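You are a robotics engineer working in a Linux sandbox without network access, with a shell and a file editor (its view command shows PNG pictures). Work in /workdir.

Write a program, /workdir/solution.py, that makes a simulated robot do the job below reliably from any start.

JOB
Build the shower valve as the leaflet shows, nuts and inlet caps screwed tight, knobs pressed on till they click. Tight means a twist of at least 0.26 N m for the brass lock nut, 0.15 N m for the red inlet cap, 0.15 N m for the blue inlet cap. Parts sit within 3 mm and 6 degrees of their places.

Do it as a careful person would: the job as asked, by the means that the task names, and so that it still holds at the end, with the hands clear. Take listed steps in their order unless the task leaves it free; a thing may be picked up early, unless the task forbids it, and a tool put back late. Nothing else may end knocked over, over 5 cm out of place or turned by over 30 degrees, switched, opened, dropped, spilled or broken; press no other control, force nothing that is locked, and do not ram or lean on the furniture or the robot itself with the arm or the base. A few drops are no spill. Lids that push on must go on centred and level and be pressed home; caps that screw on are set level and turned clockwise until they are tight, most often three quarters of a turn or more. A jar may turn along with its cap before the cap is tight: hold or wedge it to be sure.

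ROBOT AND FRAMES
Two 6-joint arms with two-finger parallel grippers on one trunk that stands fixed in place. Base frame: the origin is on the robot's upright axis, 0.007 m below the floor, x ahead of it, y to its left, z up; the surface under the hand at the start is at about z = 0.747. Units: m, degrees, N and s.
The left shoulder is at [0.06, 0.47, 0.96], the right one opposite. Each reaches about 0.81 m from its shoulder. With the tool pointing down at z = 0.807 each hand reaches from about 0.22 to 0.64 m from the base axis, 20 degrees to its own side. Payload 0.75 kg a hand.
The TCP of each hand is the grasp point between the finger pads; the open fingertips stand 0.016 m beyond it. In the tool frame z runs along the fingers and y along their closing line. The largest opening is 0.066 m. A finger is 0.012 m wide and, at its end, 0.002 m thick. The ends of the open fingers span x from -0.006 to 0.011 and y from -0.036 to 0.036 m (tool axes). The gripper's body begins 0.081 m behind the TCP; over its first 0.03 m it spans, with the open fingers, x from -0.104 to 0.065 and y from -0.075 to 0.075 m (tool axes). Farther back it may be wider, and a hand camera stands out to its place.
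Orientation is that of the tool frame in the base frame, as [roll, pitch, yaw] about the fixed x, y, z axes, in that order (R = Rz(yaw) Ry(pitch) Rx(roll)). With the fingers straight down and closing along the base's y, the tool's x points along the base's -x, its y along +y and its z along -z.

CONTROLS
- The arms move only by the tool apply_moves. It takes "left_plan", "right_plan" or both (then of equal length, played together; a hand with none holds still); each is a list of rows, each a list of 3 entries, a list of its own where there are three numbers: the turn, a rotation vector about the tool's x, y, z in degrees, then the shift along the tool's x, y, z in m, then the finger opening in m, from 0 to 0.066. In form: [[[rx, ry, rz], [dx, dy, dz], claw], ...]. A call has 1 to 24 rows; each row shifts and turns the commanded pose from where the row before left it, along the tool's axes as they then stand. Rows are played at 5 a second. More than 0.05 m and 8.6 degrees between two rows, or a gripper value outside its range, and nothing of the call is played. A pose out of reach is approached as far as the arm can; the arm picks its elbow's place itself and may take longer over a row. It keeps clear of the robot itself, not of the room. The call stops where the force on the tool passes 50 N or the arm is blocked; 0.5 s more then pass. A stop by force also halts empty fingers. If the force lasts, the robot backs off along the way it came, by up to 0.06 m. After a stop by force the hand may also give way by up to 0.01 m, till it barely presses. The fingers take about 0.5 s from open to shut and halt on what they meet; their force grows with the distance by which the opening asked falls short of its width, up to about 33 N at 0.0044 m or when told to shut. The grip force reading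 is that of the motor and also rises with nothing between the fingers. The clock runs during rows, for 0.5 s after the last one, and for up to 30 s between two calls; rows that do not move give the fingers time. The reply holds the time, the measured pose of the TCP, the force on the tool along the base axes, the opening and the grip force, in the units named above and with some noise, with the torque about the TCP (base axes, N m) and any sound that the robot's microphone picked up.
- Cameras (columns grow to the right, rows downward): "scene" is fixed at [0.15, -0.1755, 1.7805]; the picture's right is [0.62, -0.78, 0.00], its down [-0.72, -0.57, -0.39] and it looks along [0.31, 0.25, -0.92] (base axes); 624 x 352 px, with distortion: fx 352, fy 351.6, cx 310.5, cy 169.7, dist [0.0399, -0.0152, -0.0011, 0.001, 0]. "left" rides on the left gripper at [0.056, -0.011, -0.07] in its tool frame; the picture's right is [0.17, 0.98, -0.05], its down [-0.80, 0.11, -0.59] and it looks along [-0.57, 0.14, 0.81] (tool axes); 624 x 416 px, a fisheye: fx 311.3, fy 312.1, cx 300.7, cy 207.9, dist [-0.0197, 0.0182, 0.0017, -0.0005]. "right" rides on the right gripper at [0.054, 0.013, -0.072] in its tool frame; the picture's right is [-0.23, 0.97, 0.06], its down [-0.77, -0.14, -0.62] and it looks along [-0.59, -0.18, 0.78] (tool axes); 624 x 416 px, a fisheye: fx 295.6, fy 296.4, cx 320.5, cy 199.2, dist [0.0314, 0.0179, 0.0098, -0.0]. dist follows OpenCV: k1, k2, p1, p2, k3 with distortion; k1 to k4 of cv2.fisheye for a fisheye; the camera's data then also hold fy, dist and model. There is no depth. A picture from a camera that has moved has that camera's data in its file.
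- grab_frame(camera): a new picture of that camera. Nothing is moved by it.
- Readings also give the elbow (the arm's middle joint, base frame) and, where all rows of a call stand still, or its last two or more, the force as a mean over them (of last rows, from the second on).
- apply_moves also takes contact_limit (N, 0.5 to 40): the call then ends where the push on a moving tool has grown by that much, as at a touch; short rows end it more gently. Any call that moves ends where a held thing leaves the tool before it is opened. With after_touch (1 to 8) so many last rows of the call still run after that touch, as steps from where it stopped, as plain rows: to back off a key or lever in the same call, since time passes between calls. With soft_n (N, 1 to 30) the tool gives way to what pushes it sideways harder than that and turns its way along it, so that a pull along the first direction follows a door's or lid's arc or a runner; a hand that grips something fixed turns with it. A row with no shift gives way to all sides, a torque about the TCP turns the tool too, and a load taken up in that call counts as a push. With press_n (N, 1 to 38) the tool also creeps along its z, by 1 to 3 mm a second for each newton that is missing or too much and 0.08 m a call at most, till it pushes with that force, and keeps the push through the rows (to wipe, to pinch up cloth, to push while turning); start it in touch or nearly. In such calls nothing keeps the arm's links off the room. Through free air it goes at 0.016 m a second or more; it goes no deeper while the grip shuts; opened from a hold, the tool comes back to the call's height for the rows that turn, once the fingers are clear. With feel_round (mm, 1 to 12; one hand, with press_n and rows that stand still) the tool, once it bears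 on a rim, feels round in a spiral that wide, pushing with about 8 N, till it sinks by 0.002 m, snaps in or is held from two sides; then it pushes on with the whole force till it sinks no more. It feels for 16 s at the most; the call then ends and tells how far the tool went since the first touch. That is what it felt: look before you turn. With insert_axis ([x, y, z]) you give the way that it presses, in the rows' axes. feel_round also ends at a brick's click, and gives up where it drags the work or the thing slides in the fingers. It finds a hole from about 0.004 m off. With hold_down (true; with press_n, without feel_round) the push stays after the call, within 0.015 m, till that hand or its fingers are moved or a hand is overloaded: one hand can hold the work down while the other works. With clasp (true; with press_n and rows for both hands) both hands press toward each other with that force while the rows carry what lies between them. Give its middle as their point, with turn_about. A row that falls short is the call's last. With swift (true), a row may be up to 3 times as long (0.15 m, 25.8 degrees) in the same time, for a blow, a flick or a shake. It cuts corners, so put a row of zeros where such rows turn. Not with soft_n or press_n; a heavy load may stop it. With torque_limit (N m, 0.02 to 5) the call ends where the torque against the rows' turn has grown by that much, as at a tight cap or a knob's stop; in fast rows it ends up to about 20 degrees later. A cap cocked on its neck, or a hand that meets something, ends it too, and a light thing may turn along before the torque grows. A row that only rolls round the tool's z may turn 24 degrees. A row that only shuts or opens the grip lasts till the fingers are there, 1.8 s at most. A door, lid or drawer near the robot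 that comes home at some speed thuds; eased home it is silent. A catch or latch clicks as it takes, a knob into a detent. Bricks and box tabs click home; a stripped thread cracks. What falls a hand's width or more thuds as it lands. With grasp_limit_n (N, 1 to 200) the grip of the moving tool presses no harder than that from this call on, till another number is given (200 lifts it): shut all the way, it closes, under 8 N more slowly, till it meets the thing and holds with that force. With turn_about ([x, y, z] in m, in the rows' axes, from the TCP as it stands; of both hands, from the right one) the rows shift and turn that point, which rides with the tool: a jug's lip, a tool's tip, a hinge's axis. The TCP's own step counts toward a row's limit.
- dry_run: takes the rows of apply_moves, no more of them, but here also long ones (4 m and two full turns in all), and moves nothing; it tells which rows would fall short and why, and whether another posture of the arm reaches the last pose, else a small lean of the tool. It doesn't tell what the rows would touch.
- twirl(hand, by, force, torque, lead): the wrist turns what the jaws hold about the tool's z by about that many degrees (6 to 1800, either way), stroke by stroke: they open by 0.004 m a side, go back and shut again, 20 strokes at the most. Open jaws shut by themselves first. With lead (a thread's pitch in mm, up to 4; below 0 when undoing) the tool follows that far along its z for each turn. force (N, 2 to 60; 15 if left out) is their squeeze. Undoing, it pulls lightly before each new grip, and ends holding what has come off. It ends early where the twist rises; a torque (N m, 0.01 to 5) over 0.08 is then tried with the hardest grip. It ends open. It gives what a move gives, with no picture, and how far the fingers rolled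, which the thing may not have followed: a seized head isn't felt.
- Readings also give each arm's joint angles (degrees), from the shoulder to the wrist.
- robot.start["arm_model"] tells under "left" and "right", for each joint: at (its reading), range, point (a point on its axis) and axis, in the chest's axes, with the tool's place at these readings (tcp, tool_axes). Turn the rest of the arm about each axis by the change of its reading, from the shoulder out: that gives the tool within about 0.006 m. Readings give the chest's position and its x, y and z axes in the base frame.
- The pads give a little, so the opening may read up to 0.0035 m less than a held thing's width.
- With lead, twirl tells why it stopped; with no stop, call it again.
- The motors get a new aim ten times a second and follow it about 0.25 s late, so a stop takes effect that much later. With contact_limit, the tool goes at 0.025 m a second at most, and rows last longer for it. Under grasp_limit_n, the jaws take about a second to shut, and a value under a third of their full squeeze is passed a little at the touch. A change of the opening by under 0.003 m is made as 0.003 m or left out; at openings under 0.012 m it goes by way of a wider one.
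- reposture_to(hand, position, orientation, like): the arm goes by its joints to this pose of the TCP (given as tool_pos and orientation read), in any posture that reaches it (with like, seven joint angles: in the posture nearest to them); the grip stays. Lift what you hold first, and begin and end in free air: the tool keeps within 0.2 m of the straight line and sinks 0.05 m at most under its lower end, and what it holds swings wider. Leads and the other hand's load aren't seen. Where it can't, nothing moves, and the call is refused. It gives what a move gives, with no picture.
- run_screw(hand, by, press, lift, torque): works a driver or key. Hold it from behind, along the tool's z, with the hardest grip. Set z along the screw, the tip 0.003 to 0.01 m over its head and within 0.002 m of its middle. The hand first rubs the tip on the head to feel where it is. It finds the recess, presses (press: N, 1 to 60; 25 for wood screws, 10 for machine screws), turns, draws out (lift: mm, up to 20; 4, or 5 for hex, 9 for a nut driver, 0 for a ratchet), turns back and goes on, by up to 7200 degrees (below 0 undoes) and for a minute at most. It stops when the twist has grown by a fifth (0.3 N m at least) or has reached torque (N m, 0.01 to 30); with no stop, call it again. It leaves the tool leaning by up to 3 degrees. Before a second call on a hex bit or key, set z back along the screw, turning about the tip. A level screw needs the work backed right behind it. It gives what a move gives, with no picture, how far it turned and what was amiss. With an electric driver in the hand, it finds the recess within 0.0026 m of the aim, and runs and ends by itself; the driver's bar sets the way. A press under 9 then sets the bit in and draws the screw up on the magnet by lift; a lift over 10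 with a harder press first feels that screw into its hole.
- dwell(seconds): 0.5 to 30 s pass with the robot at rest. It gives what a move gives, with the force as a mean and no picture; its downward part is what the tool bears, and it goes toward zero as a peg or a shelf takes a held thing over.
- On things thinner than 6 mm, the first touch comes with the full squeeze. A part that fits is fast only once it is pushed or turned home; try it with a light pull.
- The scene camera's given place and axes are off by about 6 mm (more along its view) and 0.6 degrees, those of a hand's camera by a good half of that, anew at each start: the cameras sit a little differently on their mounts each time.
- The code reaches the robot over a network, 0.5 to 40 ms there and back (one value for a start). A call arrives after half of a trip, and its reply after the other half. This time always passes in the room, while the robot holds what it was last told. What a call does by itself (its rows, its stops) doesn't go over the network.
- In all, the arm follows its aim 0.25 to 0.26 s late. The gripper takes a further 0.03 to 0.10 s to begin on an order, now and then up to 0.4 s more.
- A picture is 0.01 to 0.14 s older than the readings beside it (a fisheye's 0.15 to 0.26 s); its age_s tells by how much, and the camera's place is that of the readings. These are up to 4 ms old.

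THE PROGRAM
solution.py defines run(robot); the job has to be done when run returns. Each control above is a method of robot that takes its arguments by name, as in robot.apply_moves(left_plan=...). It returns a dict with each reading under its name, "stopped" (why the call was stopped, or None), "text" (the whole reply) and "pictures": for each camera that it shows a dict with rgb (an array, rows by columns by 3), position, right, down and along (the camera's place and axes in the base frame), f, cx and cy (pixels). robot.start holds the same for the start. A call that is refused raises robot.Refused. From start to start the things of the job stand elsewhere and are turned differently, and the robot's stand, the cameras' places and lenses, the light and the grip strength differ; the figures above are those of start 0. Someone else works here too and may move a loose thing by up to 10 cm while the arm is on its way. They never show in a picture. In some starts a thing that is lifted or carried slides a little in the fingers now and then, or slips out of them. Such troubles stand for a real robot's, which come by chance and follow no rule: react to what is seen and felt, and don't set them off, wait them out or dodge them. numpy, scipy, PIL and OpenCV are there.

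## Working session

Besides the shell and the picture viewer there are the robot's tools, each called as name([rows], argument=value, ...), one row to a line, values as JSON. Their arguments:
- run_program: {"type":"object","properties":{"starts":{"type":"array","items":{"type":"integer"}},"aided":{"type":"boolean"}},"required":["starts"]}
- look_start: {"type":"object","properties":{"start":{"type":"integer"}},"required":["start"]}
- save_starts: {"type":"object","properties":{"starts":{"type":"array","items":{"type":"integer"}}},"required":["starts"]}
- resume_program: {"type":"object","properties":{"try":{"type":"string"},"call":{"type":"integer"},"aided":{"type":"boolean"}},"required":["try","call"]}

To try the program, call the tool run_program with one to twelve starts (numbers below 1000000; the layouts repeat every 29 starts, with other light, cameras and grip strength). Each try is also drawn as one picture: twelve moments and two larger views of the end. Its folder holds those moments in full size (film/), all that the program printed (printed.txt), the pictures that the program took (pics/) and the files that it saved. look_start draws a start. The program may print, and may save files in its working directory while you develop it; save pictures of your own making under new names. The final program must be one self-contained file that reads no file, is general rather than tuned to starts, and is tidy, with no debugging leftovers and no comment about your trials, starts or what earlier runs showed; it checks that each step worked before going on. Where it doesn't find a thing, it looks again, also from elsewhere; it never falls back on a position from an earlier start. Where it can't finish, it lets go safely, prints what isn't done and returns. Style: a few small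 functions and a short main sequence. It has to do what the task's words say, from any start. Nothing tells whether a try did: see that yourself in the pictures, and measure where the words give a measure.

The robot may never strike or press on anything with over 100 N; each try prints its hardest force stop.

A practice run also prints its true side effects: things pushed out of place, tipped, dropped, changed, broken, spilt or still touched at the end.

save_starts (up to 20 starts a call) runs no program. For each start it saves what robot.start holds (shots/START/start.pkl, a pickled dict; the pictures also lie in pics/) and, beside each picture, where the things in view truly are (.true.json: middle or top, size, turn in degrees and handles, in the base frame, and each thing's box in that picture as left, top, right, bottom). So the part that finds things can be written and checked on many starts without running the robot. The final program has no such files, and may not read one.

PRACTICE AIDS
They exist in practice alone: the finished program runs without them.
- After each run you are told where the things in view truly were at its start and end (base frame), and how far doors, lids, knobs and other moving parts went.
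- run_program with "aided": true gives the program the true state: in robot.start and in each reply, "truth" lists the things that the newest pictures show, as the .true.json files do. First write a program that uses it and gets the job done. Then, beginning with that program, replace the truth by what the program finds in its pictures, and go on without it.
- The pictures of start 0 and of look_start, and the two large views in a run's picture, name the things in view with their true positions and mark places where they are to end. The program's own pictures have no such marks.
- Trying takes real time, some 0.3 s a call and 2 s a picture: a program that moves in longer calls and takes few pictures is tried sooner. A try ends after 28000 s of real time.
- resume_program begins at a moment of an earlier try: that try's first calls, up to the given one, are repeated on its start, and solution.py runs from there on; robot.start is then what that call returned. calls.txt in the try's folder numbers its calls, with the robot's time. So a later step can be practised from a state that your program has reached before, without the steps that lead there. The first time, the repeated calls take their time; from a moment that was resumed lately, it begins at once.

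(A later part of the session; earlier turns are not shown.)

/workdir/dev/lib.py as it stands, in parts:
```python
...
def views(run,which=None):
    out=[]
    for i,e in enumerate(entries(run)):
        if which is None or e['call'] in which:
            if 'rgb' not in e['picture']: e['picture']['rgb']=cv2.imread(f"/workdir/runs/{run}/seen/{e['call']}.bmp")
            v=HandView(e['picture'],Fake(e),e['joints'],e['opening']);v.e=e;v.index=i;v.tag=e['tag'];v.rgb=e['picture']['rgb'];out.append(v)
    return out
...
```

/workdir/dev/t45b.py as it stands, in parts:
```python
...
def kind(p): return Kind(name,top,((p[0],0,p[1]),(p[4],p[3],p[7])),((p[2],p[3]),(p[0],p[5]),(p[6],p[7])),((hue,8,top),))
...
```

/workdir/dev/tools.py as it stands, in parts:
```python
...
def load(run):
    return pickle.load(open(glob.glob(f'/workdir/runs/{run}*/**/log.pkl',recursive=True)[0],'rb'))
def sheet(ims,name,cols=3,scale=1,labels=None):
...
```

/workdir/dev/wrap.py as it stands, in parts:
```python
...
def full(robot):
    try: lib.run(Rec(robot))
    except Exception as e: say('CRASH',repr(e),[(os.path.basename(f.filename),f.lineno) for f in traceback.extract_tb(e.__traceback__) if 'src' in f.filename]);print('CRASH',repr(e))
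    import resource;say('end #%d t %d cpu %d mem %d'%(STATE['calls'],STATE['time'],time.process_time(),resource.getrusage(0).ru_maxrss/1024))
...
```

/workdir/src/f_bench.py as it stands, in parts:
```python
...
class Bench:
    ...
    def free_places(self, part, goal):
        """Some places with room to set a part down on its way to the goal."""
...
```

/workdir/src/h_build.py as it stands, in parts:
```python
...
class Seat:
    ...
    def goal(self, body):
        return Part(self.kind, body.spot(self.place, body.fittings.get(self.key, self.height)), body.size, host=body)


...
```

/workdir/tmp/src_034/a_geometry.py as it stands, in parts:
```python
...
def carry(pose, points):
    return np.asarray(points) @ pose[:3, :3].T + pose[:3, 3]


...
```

run_program(starts=[73,46,51,47,82,42,45,48,55,62,85,72], aided=true)

```text
start 73: the program ran to its end; ended at 2769 s after 1823 calls; force stops 0; side effects: none; picture: runs/037_start73/film.png
truly, at the start (base frame, m): shower valve body middle [0.353, 0.149, 0.768], turned 163.0 degrees; flow cartridge middle [0.528, 0.406, 0.786], turned -24.0 degrees; chrome sleeve middle [0.408, -0.044, 0.77], turned -137.0 degrees; trim ring middle [0.227, -0.05, 0.751], turned 65.0 degrees; thermostat cartridge middle [0.597, 0.358, 0.777], turned -150.0 degrees; chrome sleeve middle [0.422, -0.16, 0.77], turned -108.0 degrees; trim ring middle [0.264, -0.144, 0.751], turned -3.0 degrees; flow cartridge middle [0.605, 0.497, 0.777], turned 103.0 degrees; chrome sleeve middle [0.501, -0.24, 0.761], turned 3.0 degrees; trim ring middle [0.231, -0.228, 0.751], turned -163.0 degrees; temperature stop ring middle [0.315, 0.456, 0.752], turned 40.0 degrees; inlet strainer middle [0.272, 0.341, 0.768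], turned -52.0 degrees; inlet strainer middle [0.321, 0.344, 0.768], turned 144.0 degrees; brass lock nut middle [0.406, 0.431, 0.754], turned -71.0 degrees; flow knob middle [0.344, -0.132, 0.761], turned 128.0 degrees; brass lock nut middle [0.335, 0.535, 0.75], turned -117.0 degrees
truly, at the end (base frame, m): shower valve body middle [0.35, 0.147, 0.768], turned 145.0 degrees; chrome sleeve middle [0.397, 0.088, 0.798], turned -128.0 degrees; trim ring middle [0.397, 0.088, 0.802], turned 178.0 degrees; chrome sleeve middle [0.338, 0.129, 0.798], turned 16.0 degrees; trim ring middle [0.338, 0.129, 0.802], turned -142.0 degrees; chrome sleeve middle [0.279, 0.172, 0.798], turned -48.0 degrees; trim ring middle [0.279, 0.172, 0.802], turned 93.0 degrees; flow knob middle [0.279, 0.171, 0.838], turned -151.0 degrees; temperature knob middle [0.338, 0.13, 0.842], turned -88.0 degrees; flow knob middle [0.397, 0.089, 0.838], turned -159.0 degrees; red inlet cap middle [0.402, 0.157, 0.786], turned 108.0 degrees; blue inlet cap middle [0.342, 0.2, 0.786], turned -47.0 degrees; folded blue t-shirt middle [0.326, -0.496, 0.768], turned -95.0 degrees; folded teal t-shirt middle [0.324, -0.505, 0.747], turned -97.0 degrees; cartridge board middle [0.4, 0.386, 0.746], turned -100.0 degrees; trim board middle [0.333, -0.144, 0.742], turned -92.0 degrees

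start 46: the program ran to its end; ended at 3085 s after 1974 calls; force stops 0; side effects: none; picture: runs/037_start46/film.png
truly, at the start (base frame, m): shower valve body middle [0.424, 0.049, 0.763], turned -156.0 degrees; flow cartridge middle [0.489, 0.325, 0.772], turned -151.0 degrees; chrome sleeve middle [0.493, -0.109, 0.766], turned -143.0 degrees; trim ring middle [0.351, -0.177, 0.749], turned -26.0 degrees; thermostat cartridge middle [0.574, 0.349, 0.772], turned -84.0 degrees; chrome sleeve middle [0.657, -0.213, 0.757], turned -19.0 degrees; trim ring middle [0.358, -0.253, 0.749], turned -151.0 degrees; flow cartridge middle [0.432, 0.366, 0.78], turned -132.0 degrees; chrome sleeve middle [0.69, -0.356, 0.757], turned 55.0 degrees; trim ring middle [0.425, -0.379, 0.749], turned 69.0 degrees; temperature stop ring middle [0.236, 0.293, 0.748], turned 123.0 degrees; inlet strainer middle [0.353, 0.324, 0.763], turned -147.0 degrees; inlet strainer middle [0.238, 0.33, 0.763], turned -79.0 degrees; brass lock nut middle [0.401, 0.219, 0.751], turned 80.0 degrees; flow knob middle [0.425, -0.254, 0.757], turned -107.0 degrees; brass lock nut middle [0.369, 0.283, 0.751], turned -173.0 degrees
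truly, at the end (base frame, m): shower valve body middle [0.414, 0.063, 0.763], turned -158.0 degrees; flow cartridge middle [0.361, 0.021, 0.79], turned -180.0 degrees; chrome sleeve middle [0.482, 0.07, 0.791], turned -108.0 degrees; trim ring middle [0.361, 0.022, 0.794], turned -18.0 degrees; thermostat cartridge middle [0.421, 0.045, 0.79], turned -121.0 degrees; chrome sleeve middle [0.361, 0.021, 0.791], turned 18.0 degrees; trim ring middle [0.421, 0.046, 0.794], turned -43.0 degrees; flow cartridge middle [0.482, 0.071, 0.79], turned -162.0 degrees; chrome sleeve middle [0.421, 0.046, 0.791], turned 98.0 degrees; trim ring middle [0.482, 0.07, 0.794], turned -152.0 degrees; temperature stop ring middle [0.421, 0.045, 0.802], turned -175.0 degrees; brass lock nut middle [0.482, 0.071, 0.789], turned 136.0 degrees; flow knob middle [0.361, 0.021, 0.827], turned -80.0 degrees; brass lock nut middle [0.36, 0.021, 0.789], turned -113.0 degrees; temperature knob middle [0.421, 0.046, 0.831], turned 161.0 degrees; brass lock nut middle [0.421, 0.046, 0.789], turned 166.0 degrees
Trying again: the lock nut has slipped out of the fingers.
Trying again: the lock nut is no longer there.
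Trying again: the lock nut has slipped out of the fingers.

start 51: the program ran to its end; ended at 2628 s after 1729 calls; force stops 0; side effects: none; picture: runs/037_start51/film.png
truly, at the start (base frame, m): shower valve body middle [0.372, 0.139, 0.78], turned -81.0 degrees; flow cartridge middle [0.461, 0.507, 0.799], turned 165.0 degrees; chrome sleeve middle [0.61, 0.0, 0.773], turned 19.0 degrees; trim ring middle [0.408, -0.098, 0.763], turned -167.0 degrees; thermostat cartridge middle [0.522, 0.491, 0.79], turned -124.0 degrees; chrome sleeve middle [0.672, -0.079, 0.773], turned 118.0 degrees; trim ring middle [0.425, -0.172, 0.763], turned -105.0 degrees; flow cartridge middle [0.53, 0.404, 0.79], turned -162.0 degrees; chrome sleeve middle [0.659, -0.264, 0.773], turned 140.0 degrees; trim ring middle [0.456, -0.238, 0.763], turned -153.0 degrees; temperature stop ring middle [0.343, 0.333, 0.764], turned -27.0 degrees; inlet strainer middle [0.327, 0.523, 0.78], turned -175.0 degrees; inlet strainer middle [0.286, 0.401, 0.78], turned -16.0 degrees; brass lock nut middle [0.241, 0.526, 0.766], turned -88.0 degrees; flow knob middle [0.485, -0.041, 0.773], turned 99.0 degrees; brass lock nut middle [0.247, 0.353, 0.766], turned -30.0 degrees
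truly, at the end (base frame, m): shower valve body middle [0.375, 0.15, 0.78], turned -90.0 degrees; flow cartridge middle [0.396, 0.077, 0.811], turned 105.0 degrees; chrome sleeve middle [0.397, 0.078, 0.811], turned 9.0 degrees; trim ring middle [0.408, -0.098, 0.763], turned -167.0 degrees; thermostat cartridge middle [0.396, 0.15, 0.811], turned -176.0 degrees; chrome sleeve middle [0.396, 0.15, 0.811], turned 168.0 degrees; trim ring middle [0.425, -0.172, 0.763], turned -105.0 degrees; flow cartridge middle [0.395, 0.224, 0.811], turned 162.0 degrees; chrome sleeve middle [0.396, 0.223, 0.811], turned 63.0 degrees; trim ring middle [0.456, -0.238, 0.763], turned -153.0 degrees; temperature stop ring middle [0.396, 0.15, 0.823], turned -44.0 degrees; brass lock nut middle [0.396, 0.077, 0.809], turned 107.0 degrees; flow knob middle [0.485, -0.041, 0.773], turned 99.0 degrees; brass lock nut middle [0.396, 0.15, 0.809], turned -153.0 degrees; temperature knob middle [0.476, -0.121, 0.777], turned 122.0 degrees; brass lock nut middle [0.395, 0.224, 0.809], turned -7.0 degrees
Trying again: the trim ring cannot be reached.
Trying again: the trim ring cannot be reached.
Trying again: the trim ring cannot be reached.
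Trying again: the trim ring cannot be reached.
Trying again: the trim ring cannot be reached.
Trying again: the trim ring cannot be reached.
Trying again: the trim ring cannot be reached.
Trying again: the trim ring cannot be reached.
Trying again: the trim ring cannot be reached.
Trying again: the trim ring cannot be reached.
Stopped: the trim ring is not fitted. Not done: trim ring, trim ring, trim ring, flow knob, temperature knob, flow knob

start 47: the program ran to its end; ended at 2881 s after 1974 calls; force stops 0; side effects: none; picture: runs/037_start47/film.png
truly, at the start (base frame, m): shower valve body middle [0.344, 0.028, 0.762], turned -135.0 degrees; flow cartridge middle [0.555, 0.307, 0.771], turned -109.0 degrees; chrome sleeve middle [0.397, -0.338, 0.764], turned -127.0 degrees; trim ring middle [0.281, -0.146, 0.746], turned -64.0 degrees; thermostat cartridge middle [0.634, 0.323, 0.771], turned -169.0 degrees; chrome sleeve middle [0.545, -0.31, 0.755], turned 158.0 degrees; trim ring middle [0.264, -0.251, 0.746], turned 14.0 degrees; flow cartridge middle [0.529, 0.188, 0.771], turned 41.0 degrees; chrome sleeve middle [0.512, -0.404, 0.755], turned -62.0 degrees; trim ring middle [0.265, -0.326, 0.746], turned -137.0 degrees; temperature stop ring middle [0.303, 0.338, 0.746], turned 36.0 degrees; inlet strainer middle [0.39, 0.327, 0.762], turned 79.0 degrees; inlet strainer middle [0.354, 0.284, 0.762], turned 64.0 degrees; brass lock nut middle [0.294, 0.269, 0.749], turned 149.0 degrees; flow knob middle [0.375, -0.227, 0.755], turned 71.0 degrees; brass lock nut middle [0.445, 0.318, 0.749], turned -177.0 degrees
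truly, at the end (base frame, m): shower valve body middle [0.342, 0.03, 0.762], turned -136.0 degrees; flow cartridge middle [0.306, -0.033, 0.79], turned -158.0 degrees; chrome sleeve middle [0.356, 0.016, 0.791], turned -100.0 degrees; trim ring middle [0.356, 0.017, 0.794], turned -41.0 degrees; thermostat cartridge middle [0.356, 0.016, 0.79], turned 150.0 degrees; chrome sleeve middle [0.307, -0.032, 0.791], turned -159.0 degrees; trim ring middle [0.307, -0.032, 0.794], turned 38.0 degrees; flow cartridge middle [0.405, 0.064, 0.79], turned 20.0 degrees; chrome sleeve middle [0.405, 0.065, 0.791], turned 24.0 degrees; trim ring middle [0.405, 0.064, 0.794], turned 75.0 degrees; temperature stop ring middle [0.355, 0.016, 0.803], turned 17.0 degrees; brass lock nut middle [0.306, -0.033, 0.789], turned 13.0 degrees; flow knob middle [0.405, 0.064, 0.829], turned -18.0 degrees; brass lock nut middle [0.356, 0.016, 0.789], turned 35.0 degrees; temperature knob middle [0.356, 0.016, 0.833], turned 104.0 degrees; brass lock nut middle [0.405, 0.064, 0.789], turned 59.0 degrees
Trying again: the stop ring is no longer there.

start 82: the program ran to its end; ended at 3516 s after 2201 calls; force stops 0; side effects: none; picture: runs/037_start82/film.png
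truly, at the start (base frame, m): shower valve body middle [0.506, 0.072, 0.769], turned -169.0 degrees; flow cartridge middle [0.592, 0.221, 0.788], turned -65.0 degrees; chrome sleeve middle [0.612, -0.113, 0.771], turned -104.0 degrees; trim ring middle [0.449, -0.134, 0.752], turned -42.0 degrees; thermostat cartridge middle [0.628, 0.271, 0.788], turned -152.0 degrees; chrome sleeve middle [0.526, -0.129, 0.771], turned -16.0 degrees; trim ring middle [0.438, -0.22, 0.752], turned -135.0 degrees; flow cartridge middle [0.768, 0.332, 0.779], turned 113.0 degrees; chrome sleeve middle [0.703, -0.342, 0.763], turned 63.0 degrees; trim ring middle [0.431, -0.365, 0.748], turned 83.0 degrees; temperature stop ring middle [0.417, 0.267, 0.753], turned -70.0 degrees; inlet strainer middle [0.478, 0.286, 0.769], turned 56.0 degrees; inlet strainer middle [0.495, 0.229, 0.769], turned -175.0 degrees; brass lock nut middle [0.499, 0.449, 0.756], turned 89.0 degrees; flow knob middle [0.524, -0.216, 0.761], turned 77.0 degrees; brass lock nut middle [0.405, 0.33, 0.756], turned -170.0 degrees
truly, at the end (base frame, m): shower valve body middle [0.469, 0.065, 0.769], turned -167.0 degrees; flow cartridge middle [0.545, 0.061, 0.8], turned -74.0 degrees; chrome sleeve middle [0.402, 0.029, 0.8], turned -85.0 degrees; trim ring middle [0.475, 0.046, 0.804], turned -129.0 degrees; thermostat cartridge middle [0.474, 0.044, 0.8], turned -171.0 degrees; chrome sleeve middle [0.546, 0.061, 0.8], turned 42.0 degrees; trim ring middle [0.403, 0.029, 0.804], turned -173.0 degrees; flow cartridge middle [0.403, 0.028, 0.8], turned 18.0 degrees; chrome sleeve middle [0.474, 0.045, 0.8], turned 79.0 degrees; trim ring middle [0.545, 0.06, 0.804], turned 43.0 degrees; temperature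 stop ring middle [0.474, 0.044, 0.813], turned -87.0 degrees; brass lock nut middle [0.545, 0.061, 0.799], turned -177.0 degrees; flow knob middle [0.403, 0.028, 0.841], turned 103.0 degrees; brass lock nut middle [0.474, 0.044, 0.799], turned 27.0 degrees; temperature knob middle [0.474, 0.044, 0.845], turned 118.0 degrees; brass lock nut middle [0.402, 0.028, 0.799], turned -129.0 degrees
Trying again: the trim ring does not go home.
Trying again: the flow knob is no longer there.

start 42: the program ran to its end; ended at 2923 s after 1953 calls; force stops 0; side effects: none; picture: runs/037_start42/film.png
truly, at the start (base frame, m): shower valve body middle [0.43, 0.037, 0.775], turned -135.0 degrees; flow cartridge middle [0.533, 0.339, 0.794], turned -91.0 degrees; chrome sleeve middle [0.545, -0.134, 0.778], turned 61.0 degrees; trim ring middle [0.368, -0.171, 0.759], turned 25.0 degrees; thermostat cartridge middle [0.661, 0.442, 0.785], turned -157.0 degrees; chrome sleeve middle [0.56, -0.231, 0.778], turned -127.0 degrees; trim ring middle [0.38, -0.266, 0.759], turned 6.0 degrees; flow cartridge middle [0.628, 0.372, 0.785], turned -97.0 degrees; chrome sleeve middle [0.622, -0.3, 0.778], turned 148.0 degrees; trim ring middle [0.408, -0.34, 0.759], turned -5.0 degrees; temperature stop ring middle [0.436, 0.226, 0.759], turned 52.0 degrees; inlet strainer middle [0.393, 0.429, 0.775], turned 116.0 degrees; inlet strainer middle [0.331, 0.267, 0.775], turned -91.0 degrees; brass lock nut middle [0.48, 0.412, 0.762], turned 7.0 degrees; flow knob middle [0.476, -0.269, 0.768], turned 139.0 degrees; brass lock nut middle [0.387, 0.314, 0.762], turned -117.0 degrees
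truly, at the end (base frame, m): shower valve body middle [0.427, 0.038, 0.775], turned -135.0 degrees; flow cartridge middle [0.492, 0.074, 0.805], turned -118.0 degrees; chrome sleeve middle [0.391, -0.027, 0.805], turned 80.0 degrees; trim ring middle [0.391, -0.026, 0.809], turned -26.0 degrees; thermostat cartridge middle [0.441, 0.023, 0.805], turned 158.0 degrees; chrome sleeve middle [0.493, 0.074, 0.805], turned -62.0 degrees; trim ring middle [0.442, 0.025, 0.809], turned 75.0 degrees; flow cartridge middle [0.39, -0.027, 0.805], turned -144.0 degrees; chrome sleeve middle [0.442, 0.024, 0.805], turned -176.0 degrees; trim ring middle [0.493, 0.074, 0.809], turned 106.0 degrees; temperature stop ring middle [0.441, 0.023, 0.818], turned 34.0 degrees; brass lock nut middle [0.441, 0.023, 0.804], turned -89.0 degrees; flow knob middle [0.492, 0.074, 0.845], turned 74.0 degrees; brass lock nut middle [0.492, 0.074, 0.804], turned 179.0 degrees; temperature knob middle [0.441, 0.023, 0.849], turned 165.0 degrees; brass lock nut middle [0.39, -0.027, 0.804], turned -110.0 degrees

start 45: the program ran to its end; ended at 2843 s after 2002 calls; force stops 0; side effects: none; picture: runs/037_start45/film.png
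truly, at the start (base frame, m): shower valve body middle [0.421, 0.108, 0.768], turned -98.0 degrees; flow cartridge middle [0.542, 0.431, 0.785], turned 78.0 degrees; chrome sleeve middle [0.612, -0.108, 0.771], turned 97.0 degrees; trim ring middle [0.471, -0.061, 0.754], turned -28.0 degrees; thermostat cartridge middle [0.562, 0.536, 0.777], turned 64.0 degrees; chrome sleeve middle [0.703, -0.137, 0.762], turned 13.0 degrees; trim ring middle [0.443, -0.151, 0.754], turned 146.0 degrees; flow cartridge middle [0.678, 0.424, 0.777], turned 82.0 degrees; chrome sleeve middle [0.644, -0.301, 0.762], turned -172.0 degrees; trim ring middle [0.426, -0.259, 0.75], turned 146.0 degrees; temperature stop ring middle [0.373, 0.394, 0.754], turned 179.0 degrees; inlet strainer middle [0.327, 0.299, 0.76], turned -86.0 degrees; inlet strainer middle [0.571, 0.293, 0.76], turned 102.0 degrees; brass lock nut middle [0.444, 0.515, 0.756], turned -153.0 degrees; flow knob middle [0.527, -0.148, 0.762], turned -156.0 degrees; brass lock nut middle [0.458, 0.41, 0.756], turned 42.0 degrees
truly, at the end (base frame, m): shower valve body middle [0.399, 0.089, 0.768], turned -97.0 degrees; flow cartridge middle [0.426, 0.152, 0.796], turned 46.0 degrees; chrome sleeve middle [0.426, 0.152, 0.796], turned 98.0 degrees; trim ring middle [0.409, 0.021, 0.799], turned 32.0 degrees; thermostat cartridge middle [0.418, 0.087, 0.796], turned 14.0 degrees; chrome sleeve middle [0.409, 0.021, 0.796], turned 91.0 degrees; trim ring middle [0.426, 0.151, 0.799], turned -134.0 degrees; chrome sleeve middle [0.417, 0.086, 0.796], turned -133.0 degrees; trim ring middle [0.417, 0.086, 0.799], turned -2.0 degrees; temperature stop ring middle [0.418, 0.087, 0.807], turned 89.0 degrees; brass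 lock nut middle [0.418, 0.087, 0.795], turned -41.0 degrees; flow knob middle [0.409, 0.021, 0.833], turned -139.0 degrees; brass lock nut middle [0.426, 0.152, 0.795], turned -172.0 degrees; temperature knob middle [0.418, 0.087, 0.837], turned 74.0 degrees; brass lock nut middle [0.409, 0.021, 0.795], turned 162.0 degrees; flow knob middle [0.426, 0.152, 0.833], turned -166.0 degrees
Trying again: the red cap is no longer there.
Trying again: the lock nut has slipped out of the fingers.

start 48: the program ran to its end; ended at 2940 s after 1835 calls; force stops 0; side effects: none; picture: runs/037_start48/film.png
truly, at the start (base frame, m): shower valve body middle [0.458, 0.107, 0.778], turned -178.0 degrees; flow cartridge middle [0.634, 0.312, 0.797], turned -115.0 degrees; chrome sleeve middle [0.709, -0.274, 0.771], turned 177.0 degrees; trim ring middle [0.395, -0.096, 0.762], turned 58.0 degrees; thermostat cartridge middle [0.619, 0.395, 0.797], turned 28.0 degrees; chrome sleeve middle [0.602, -0.164, 0.781], turned -50.0 degrees; trim ring middle [0.394, -0.182, 0.762], turned -51.0 degrees; flow cartridge middle [0.782, 0.415, 0.787], turned 145.0 degrees; chrome sleeve middle [0.564, -0.319, 0.781], turned -7.0 degrees; trim ring middle [0.423, -0.306, 0.762], turned -125.0 degrees; temperature stop ring middle [0.537, 0.31, 0.762], turned 37.0 degrees; inlet strainer middle [0.454, 0.262, 0.778], turned 155.0 degrees; inlet strainer middle [0.456, 0.405, 0.778], turned -63.0 degrees; brass lock nut middle [0.516, 0.437, 0.765], turned -101.0 degrees; flow knob middle [0.487, -0.127, 0.771], turned -144.0 degrees; brass lock nut middle [0.403, 0.26, 0.765], turned -103.0 degrees
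truly, at the end (base frame, m): shower valve body middle [0.452, 0.105, 0.778], turned -178.0 degrees; flow cartridge middle [0.524, 0.086, 0.808], turned -140.0 degrees; chrome sleeve middle [0.38, 0.083, 0.808], turned -139.0 degrees; trim ring middle [0.454, 0.083, 0.812], turned 93.0 degrees; thermostat cartridge middle [0.452, 0.084, 0.808], turned -10.0 degrees; chrome sleeve middle [0.453, 0.084, 0.808], turned 25.0 degrees; trim ring middle [0.38, 0.083, 0.812], turned 139.0 degrees; flow cartridge middle [0.381, 0.082, 0.808], turned -172.0 degrees; chrome sleeve middle [0.525, 0.086, 0.808], turned -36.0 degrees; trim ring middle [0.525, 0.086, 0.812], turned -146.0 degrees; temperature stop ring middle [0.452, 0.084, 0.821], turned 10.0 degrees; flow knob middle [0.487, -0.127, 0.771], turned -144.0 degrees; brass lock nut middle [0.381, 0.082, 0.807], turned 13.0 degrees; temperature knob middle [0.479, -0.272, 0.775], turned -30.0 degrees; brass lock nut middle [0.452, 0.084, 0.807], turned 177.0 degrees; flow knob middle [0.524, 0.086, 0.848], turned 176.0 degrees
Trying again: the temperature knob is no longer there.
Trying again: the temperature knob is no longer there.
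Trying again: the temperature knob is no longer there.
Trying again: the temperature knob is no longer there.
Trying again: the temperature knob is no longer there.
Trying again: the temperature knob is no longer there.
Trying again: the temperature knob is no longer there.
Trying again: the temperature knob is no longer there.
Trying again: the temperature knob is no longer there.
Trying again: the temperature knob is no longer there.
Stopped: the temperature knob is not fitted. Not done: temperature knob, flow knob

start 55: the program ran to its end; ended at 2858 s after 1906 calls; force stops 0; side effects: none; picture: runs/037_start55/film.png
truly, at the start (base frame, m): shower valve body middle [0.432, 0.077, 0.765], turned -168.0 degrees; flow cartridge middle [0.584, 0.372, 0.774], turned -153.0 degrees; chrome sleeve middle [0.543, -0.071, 0.768], turned 98.0 degrees; trim ring middle [0.357, -0.123, 0.749], turned 99.0 degrees; thermostat cartridge middle [0.635, 0.377, 0.774], turned -54.0 degrees; chrome sleeve middle [0.561, -0.166, 0.768], turned -91.0 degrees; trim ring middle [0.425, -0.22, 0.749], turned -79.0 degrees; flow cartridge middle [0.439, 0.274, 0.783], turned -73.0 degrees; chrome sleeve middle [0.61, -0.365, 0.758], turned 149.0 degrees; trim ring middle [0.452, -0.308, 0.749], turned -57.0 degrees; temperature stop ring middle [0.368, 0.464, 0.749], turned 108.0 degrees; inlet strainer middle [0.418, 0.453, 0.765], turned -50.0 degrees; inlet strainer middle [0.306, 0.434, 0.765], turned -117.0 degrees; brass lock nut middle [0.421, 0.414, 0.752], turned 27.0 degrees; flow knob middle [0.463, -0.107, 0.758], turned 145.0 degrees; brass lock nut middle [0.267, 0.254, 0.752], turned 110.0 degrees
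truly, at the end (base frame, m): shower valve body middle [0.433, 0.079, 0.765], turned -169.0 degrees; flow cartridge middle [0.367, 0.045, 0.795], turned 163.0 degrees; chrome sleeve middle [0.507, 0.072, 0.795], turned 56.0 degrees; trim ring middle [0.367, 0.046, 0.798], turned 110.0 degrees; thermostat cartridge middle [0.437, 0.059, 0.795], turned -94.0 degrees; chrome sleeve middle [0.437, 0.058, 0.795], turned -68.0 degrees; trim ring middle [0.437, 0.059, 0.798], turned 1.0 degrees; flow cartridge middle [0.506, 0.073, 0.795], turned -87.0 degrees; chrome sleeve middle [0.367, 0.045, 0.795], turned -163.0 degrees; trim ring middle [0.507, 0.072, 0.798], turned -116.0 degrees; temperature stop ring middle [0.436, 0.059, 0.807], turned 64.0 degrees; flow knob middle [0.506, 0.073, 0.835], turned -145.0 degrees; brass lock nut middle [0.367, 0.045, 0.793], turned -4.0 degrees; temperature knob middle [0.437, 0.059, 0.839], turned 96.0 degrees; brass lock nut middle [0.437, 0.059, 0.793], turned 50.0 degrees; flow knob middle [0.367, 0.045, 0.835], turned 152.0 degrees

start 62: the program ran to its end; ended at 3007 s after 1958 calls; force stops 0; side effects: none; picture: runs/037_start62/film.png
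truly, at the start (base frame, m): shower valve body middle [0.4, 0.084, 0.767], turned 159.0 degrees; flow cartridge middle [0.545, 0.348, 0.784], turned -71.0 degrees; chrome sleeve middle [0.579, -0.204, 0.761], turned -108.0 degrees; trim ring middle [0.285, -0.132, 0.752], turned -160.0 degrees; thermostat cartridge middle [0.666, 0.316, 0.775], turned 122.0 degrees; chrome sleeve middle [0.463, -0.158, 0.769], turned -48.0 degrees; trim ring middle [0.318, -0.21, 0.752], turned -170.0 degrees; flow cartridge middle [0.616, 0.295, 0.784], turned -89.0 degrees; chrome sleeve middle [0.477, -0.394, 0.761], turned -8.0 degrees; trim ring middle [0.301, -0.316, 0.752], turned -177.0 degrees; temperature stop ring middle [0.499, 0.22, 0.752], turned 36.0 degrees; inlet strainer middle [0.444, 0.4, 0.767], turned 21.0 degrees; inlet strainer middle [0.393, 0.275, 0.767], turned 66.0 degrees; brass lock nut middle [0.576, 0.467, 0.746], turned 23.0 degrees; flow knob middle [0.359, -0.134, 0.76], turned 47.0 degrees; brass lock nut middle [0.417, 0.224, 0.754], turned 147.0 degrees
truly, at the end (base frame, m): shower valve body middle [0.4, 0.085, 0.767], turned 159.0 degrees; flow cartridge middle [0.454, 0.044, 0.794], turned -103.0 degrees; chrome sleeve middle [0.393, 0.068, 0.794], turned -78.0 degrees; trim ring middle [0.393, 0.067, 0.797], turned 0.0 degrees; thermostat cartridge middle [0.393, 0.067, 0.794], turned 90.0 degrees; chrome sleeve middle [0.332, 0.091, 0.794], turned -52.0 degrees; trim ring middle [0.332, 0.09, 0.797], turned -55.0 degrees; flow cartridge middle [0.332, 0.091, 0.794], turned -129.0 degrees; chrome sleeve middle [0.455, 0.044, 0.794], turned -6.0 degrees; trim ring middle [0.455, 0.044, 0.797], turned 44.0 degrees; temperature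 stop ring middle [0.393, 0.067, 0.805], turned -34.0 degrees; brass lock nut middle [0.332, 0.091, 0.793], turned -96.0 degrees; flow knob middle [0.454, 0.044, 0.831], turned 94.0 degrees; brass lock nut middle [0.393, 0.067, 0.793], turned 61.0 degrees; temperature knob middle [0.393, 0.067, 0.834], turned -61.0 degrees; brass lock nut middle [0.454, 0.044, 0.793], turned 17.0 degrees
Trying again: the flow knob has slipped out of the fingers.

start 85: the program ran to its end; ended at 2981 s after 1971 calls; force stops 0; side effects: none; picture: runs/037_start85/film.png
truly, at the start (base frame, m): shower valve body middle [0.464, 0.008, 0.762], turned -178.0 degrees; flow cartridge middle [0.662, 0.409, 0.771], turned -71.0 degrees; chrome sleeve middle [0.619, -0.167, 0.765], turned -4.0 degrees; trim ring middle [0.455, -0.176, 0.747], turned 78.0 degrees; thermostat cartridge middle [0.664, 0.305, 0.78], turned 129.0 degrees; chrome sleeve middle [0.724, -0.218, 0.756], turned -88.0 degrees; trim ring middle [0.45, -0.26, 0.747], turned 135.0 degrees; flow cartridge middle [0.611, 0.333, 0.78], turned 148.0 degrees; chrome sleeve middle [0.635, -0.438, 0.756], turned 151.0 degrees; trim ring middle [0.452, -0.343, 0.747], turned -154.0 degrees; temperature stop ring middle [0.472, 0.218, 0.747], turned -159.0 degrees; inlet strainer middle [0.402, 0.203, 0.753], turned 51.0 degrees; inlet strainer middle [0.54, 0.307, 0.762], turned -163.0 degrees; brass lock nut middle [0.482, 0.329, 0.749], turned -22.0 degrees; flow knob middle [0.582, -0.24, 0.756], turned -50.0 degrees; brass lock nut middle [0.506, 0.409, 0.749], turned 143.0 degrees
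truly, at the end (base frame, m): shower valve body middle [0.448, -0.008, 0.762], turned 172.0 degrees; flow cartridge middle [0.378, -0.017, 0.79], turned -131.0 degrees; chrome sleeve middle [0.379, -0.017, 0.79], turned 22.0 degrees; trim ring middle [0.379, -0.016, 0.794], turned 87.0 degrees; thermostat cartridge middle [0.446, -0.027, 0.79], turned 86.0 degrees; chrome sleeve middle [0.446, -0.027, 0.79], turned -110.0 degrees; trim ring middle [0.513, -0.036, 0.794], turned 52.0 degrees; flow cartridge middle [0.512, -0.037, 0.79], turned 132.0 degrees; chrome sleeve middle [0.513, -0.037, 0.79], turned -170.0 degrees; trim ring middle [0.446, -0.027, 0.794], turned 151.0 degrees; temperature stop ring middle [0.446, -0.027, 0.802], turned 179.0 degrees; brass lock nut middle [0.445, -0.027, 0.789], turned 29.0 degrees; flow knob middle [0.378, -0.017, 0.828], turned -40.0 degrees; brass lock nut middle [0.512, -0.037, 0.789], turned 99.0 degrees; temperature knob middle [0.446, -0.027, 0.832], turned -74.0 degrees; brass lock nut middle [0.378, -0.017, 0.789], turned 171.0 degrees

start 72: the program ran to its end; ended at 2865 s after 1941 calls; force stops 0; side effects: none; picture: runs/037_start72/film.png
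truly, at the start (base frame, m): shower valve body middle [0.37, -0.02, 0.769], turned -164.0 degrees; flow cartridge middle [0.513, 0.301, 0.788], turned -7.0 degrees; chrome sleeve middle [0.356, -0.279, 0.772], turned 142.0 degrees; trim ring middle [0.311, -0.196, 0.753], turned 150.0 degrees; thermostat cartridge middle [0.63, 0.234, 0.779], turned -142.0 degrees; chrome sleeve middle [0.563, -0.322, 0.762], turned 178.0 degrees; trim ring middle [0.27, -0.268, 0.753], turned 97.0 degrees; flow cartridge middle [0.487, 0.249, 0.788], turned 18.0 degrees; chrome sleeve middle [0.51, -0.479, 0.762], turned -16.0 degrees; trim ring middle [0.257, -0.386, 0.753], turned -109.0 degrees; temperature stop ring middle [0.435, 0.171, 0.753], turned -44.0 degrees; inlet strainer middle [0.297, 0.346, 0.769], turned 136.0 degrees; inlet strainer middle [0.288, 0.373, 0.769], turned -31.0 degrees; brass lock nut middle [0.423, 0.337, 0.756], turned -141.0 degrees; flow knob middle [0.381, -0.195, 0.762], turned -113.0 degrees; brass lock nut middle [0.522, 0.396, 0.753], turned -29.0 degrees
truly, at the end (base frame, m): shower valve body middle [0.37, -0.021, 0.769], turned -163.0 degrees; flow cartridge middle [0.307, -0.062, 0.799], turned -53.0 degrees; chrome sleeve middle [0.307, -0.061, 0.8], turned 168.0 degrees; trim ring middle [0.446, -0.019, 0.803], turned 172.0 degrees; thermostat cartridge middle [0.376, -0.041, 0.799], turned -180.0 degrees; chrome sleeve middle [0.446, -0.02, 0.8], turned -148.0 degrees; trim ring middle [0.307, -0.06, 0.803], turned 121.0 degrees; flow cartridge middle [0.445, -0.02, 0.799], turned -5.0 degrees; chrome sleeve middle [0.377, -0.04, 0.8], turned 39.0 degrees; trim ring middle [0.377, -0.04, 0.803], turned -69.0 degrees;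 temperature stop ring middle [0.376, -0.042, 0.812], turned -65.0 degrees; brass lock nut middle [0.376, -0.041, 0.798], turned 101.0 degrees; flow knob middle [0.307, -0.062, 0.84], turned -95.0 degrees; brass lock nut middle [0.307, -0.062, 0.798], turned 148.0 degrees; temperature knob middle [0.376, -0.041, 0.844], turned 92.0 degrees; brass lock nut middle [0.445, -0.02, 0.798], turned -57.0 degrees
Trying again: the temperature knob has slipped out of the fingers.
```

```bash
cd /workdir/dev; python lg.py 037_start48 18 -v | cut -c1-200 | head -14; python lg.py 037_start82 14 -v | cut -c1-420 | grep -v body; grep -h "^ *leg" ../runs/03[347]*/dev.txt | awk '$4>3.6{print $4}' | sort -n | tr '\n' ' '; for d in ../runs/03[347]*; do awk -v d=${d: -11} '/^[0-9]+ [a-z]/{s=$1" "$2} /^ *leg/&&$4>4{print d,s,$0}' $d/dev.txt; done | grep -v "start30\|start53\|start44" | cut -c1-130
```

```text
== 037_start48
18 temperature knob #1714
  exam #1717 0.1,0.1,-0.6 t 0.6 s 0.83 at 477.0,-275.1 low 10.1
  leg right cost 1.6 lean 36 yaws -110 0 dist 0.46 0.68  cpu 2.0
  appr #1720 -0.0,0.5,1.3 t 0.9 s 0.39 w 66.0
!! Trying again: the temperature knob is no longer there.
  seek #1726 -1.7,-0.6,0.3,-0.3 0.84 
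  exam #1729 -0.3,0.1,0.5 t 0.7 s 0.85 at 476.7,-275.0 low 10.2
  leg right cost 1.6 lean 36 yaws -110 0 dist 0.46 0.68  cpu 1.9
  appr #1732 0.5,0.9,1.1 t 0.9 s 0.39 w 66.0
!! Trying again: the temperature knob is no longer there.
  seek #1738 0.3,-0.1,0.6,0.1 0.85 
  exam #1741 0.3,-0.1,-0.3 t 0.6 s 0.85 at 477.0,-275.1 low 9.4
  leg right cost 1.6 lean 36 yaws -110 0 dist 0.46 0.68  cpu 2.1
== 037_start82
14 trim ring #1810
  exam #1820 -0.3,-0.3,-1.0 t 8.8 s 0.79 at 434.2,-365.4 low -1.1
  leg right cost 9.0 lean 52 yaws -80 -10 dist 0.39 0.75  cpu 9.3
  appr #1823 -0.1,1.1,0.5 t 8.8 s 0.64 w 65.9
      unsettled #1828 -0.9,-0.9,-1.5 Fz -2.1
  insp #1832 -0.1,0.4,-1.8 t 17.0 s 0.73 w 58.5
  insp #1836 0.4,0.1,0.0 t 1.4 s 0.70 w 58.5
  insp #1840 0.2,-0.1,0.0 t 0.1 s 0.62 w 58.5
      unsettled #1844 -0.0,-0.6,-1.5 Fz -3.4
  lower #1844 0:-0.5,0.3,23.4/0 0:-0.2,0.3,20.7/3 0:0.1,0.2,20.0/3 5:-0.8,-2.5,7.3/-2 0:1.1,0.8,7.3/5 5:0.8,0.4,6.8/2 10:-0.6,-1.0,5.9/6 15:-0.5,-0.7,5.3/11 20:-1.3,-1.7,4.9/14 2:-1.6,-2.4,4.7/0 
  insp #1863 -0.3,0.1,0.1 t 0.1 s 0.71 w 58.5
      unsettled #1867 -0.6,0.1,-1.4 Fz 0.7
  lower #1867 0:0.8,0.8,26.7/2 5:-2.1,-3.2,9.3/-5 0:0.5,-0.3,8.0/4 5:-0.2,-0.8,7.1/1 10:-0.9,-1.9,6.8/3 15:-1.5,-2.5,5.6/8 20:-1.3,-2.5,5.4/13 2:-0.8,-3.1,5.8/-2 
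  insp #1884 -0.6,0.0,0.1 t 0.4 s 0.72 w 58.5
  lower #1886 0:0.6,-0.5,26.0/2 0:-0.2,-0.2,20.4/1 0:-0.8,0.2,16.1/0 0:-0.8,-0.2,10.5/1 0:-0.1,0.3,7.6/3 0:0.3,0.9,7.3/7 5:-0.1,-0.6,7.3/1 10:-1.0,0.4,7.0/7 15:-0.9,-0.9,6.0/11 20:-1.1,-1.9,5.5/13 2:-0.8,-2.2,6.2/0 
  insp #1904 0.6,2.1,0.2 t 8.9 s 0.72 w 58.5
  lower #1906 0:0.4,1.1,15.1/1 0:0.2,0.8,10.2/2 0:1.4,1.1,7.6/6 0:1.9,0.7,6.2/9 2:1.9,0.8,6.1/5 
!! Trying again: the trim ring does not go home.
  seek #1920 -0.8,-2.4,1.1,1.6 0.85 
  exam #1930 -0.7,-2.7,0.0 t 9.1 s 0.80 at 435.2,-366.3 low -0.8
  leg right cost 8.5 lean 48 yaws 110 -10 dist 0.39 0.74  cpu 9.3
  appr #1934 0.2,-1.1,-0.3 t 10.4 s 0.74 w 65.9
  insp #1943 0.5,-1.7,0.6 t 8.9 s 0.73 w 59.2
  insp #1947 -0.0,0.0,0.0 t 0.2 s 0.52 w 58.9
  insp #1951 -0.1,-0.1,0.0 t 0.3 s 0.50 w 58.9
  lower #1953 0:0.6,0.8,27.6/2 5:-3.4,-3.3,7.7/-2 0:-1.9,0.2,2.7/5 0:-1.7,0.7,2.6/6 5:-0.9,1.5,2.2/11 10:-1.3,0.5,1.3/17 15:-2.0,-0.4,1.2/18    !#1962 short ['row 1 (row 1: joint 2 at its end (1 is at the shoulder); short by 0.00']
20:-2.0,-0.4,1.2/18 2:-2.2,-0.8,1.2/20 
  seek #1974 -13.6,-14.0,1.4,-1.5 0.82 
  show #1977 1.4,-0.0,-1.8 t 0.8 s 0.84 w 65.9
3.7 3.7 3.7 3.8 4.5 4.9 8.4 8.5 9.0 15.2 17.4 17.6 18.4 18.4 19.7 20.2 20.4 033_start34 16 trim   leg right cost 4.9 lean 44 yaws 120 -30 dist 0.38 0.71  cpu 4.3
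037_start45 11 sleeve   leg right cost 4.5 lean 52 yaws 30 0 dist 0.67 0.75  cpu 5.9
037_start82 11 sleeve   leg right cost 8.4 lean 56 yaws -50 -10 dist 0.58 0.75  cpu 7.4
037_start82 14 trim   leg right cost 9.0 lean 52 yaws -80 -10 dist 0.39 0.75  cpu 9.3
037_start82 14 trim   leg right cost 8.5 lean 48 yaws 110 -10 dist 0.39 0.74  cpu 9.3
```

```bash
cd /workdir/dev; cat > fp.py <<'EOF'
from lib import *
K={k.name:k for s in KIT.values() for k in s}
def state(run,i):
    _,B=pickle.load(open(f'/workdir/runs/{run}/state{i}.pks','rb'))
    for p in B.loose+B.missing: p.kind=K[p.kind.name]
    B.body.fittings={(K[k.name],p):z for (k,p),z in B.body.fittings.items()}
    return B
if __name__=='__main__':
  ims=[]
  for run,i in (('037_start51',14),('037_start82',14)):
    B=state(run,i);seat=LEAFLET[i];part=[p for p in B.loose if p.kind==seat.kind][0];goal=seat.goal(B.body)
    im=np.full((420,660,3),255,np.uint8);P=lambda q:(int(330-q[1]*600),int(420-(q[0]-0.15)*600))
    for q,r in zip(B.places,B.plain): cv2.circle(im,P(q),3,(0,200,0) if r>0.036 else (255,200,0) if r>0.025 else (200,200,200),-1)
    for p in B.loose: cv2.circle(im,P(p.middle),int(p.kind.radius*0.65),(0,0,0),1)
    for q in carry(B.body.pose,B.body.points*B.body.size): cv2.circle(im,P(q),0,(0,0,0))
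    for q in B.free_places(part,goal): cv2.circle(im,P(q),7,(255,0,0),2)
    for s in SHOULDER.values(): cv2.circle(im,P(s),int(600*0.72),(0,0,255))
    ims.append(im)
  V=[v for v in views('037_start51',range(80,125)) if v.tag=='look_at']
  ims+=[cv2.resize(V[0].rgb,(660,420)),cv2.resize(views('037_start48',[1720])[0].rgb,(660,420))]
  sheet(ims,'a',cols=2)
EOF
python fp.py
```

```text
(no output)
```

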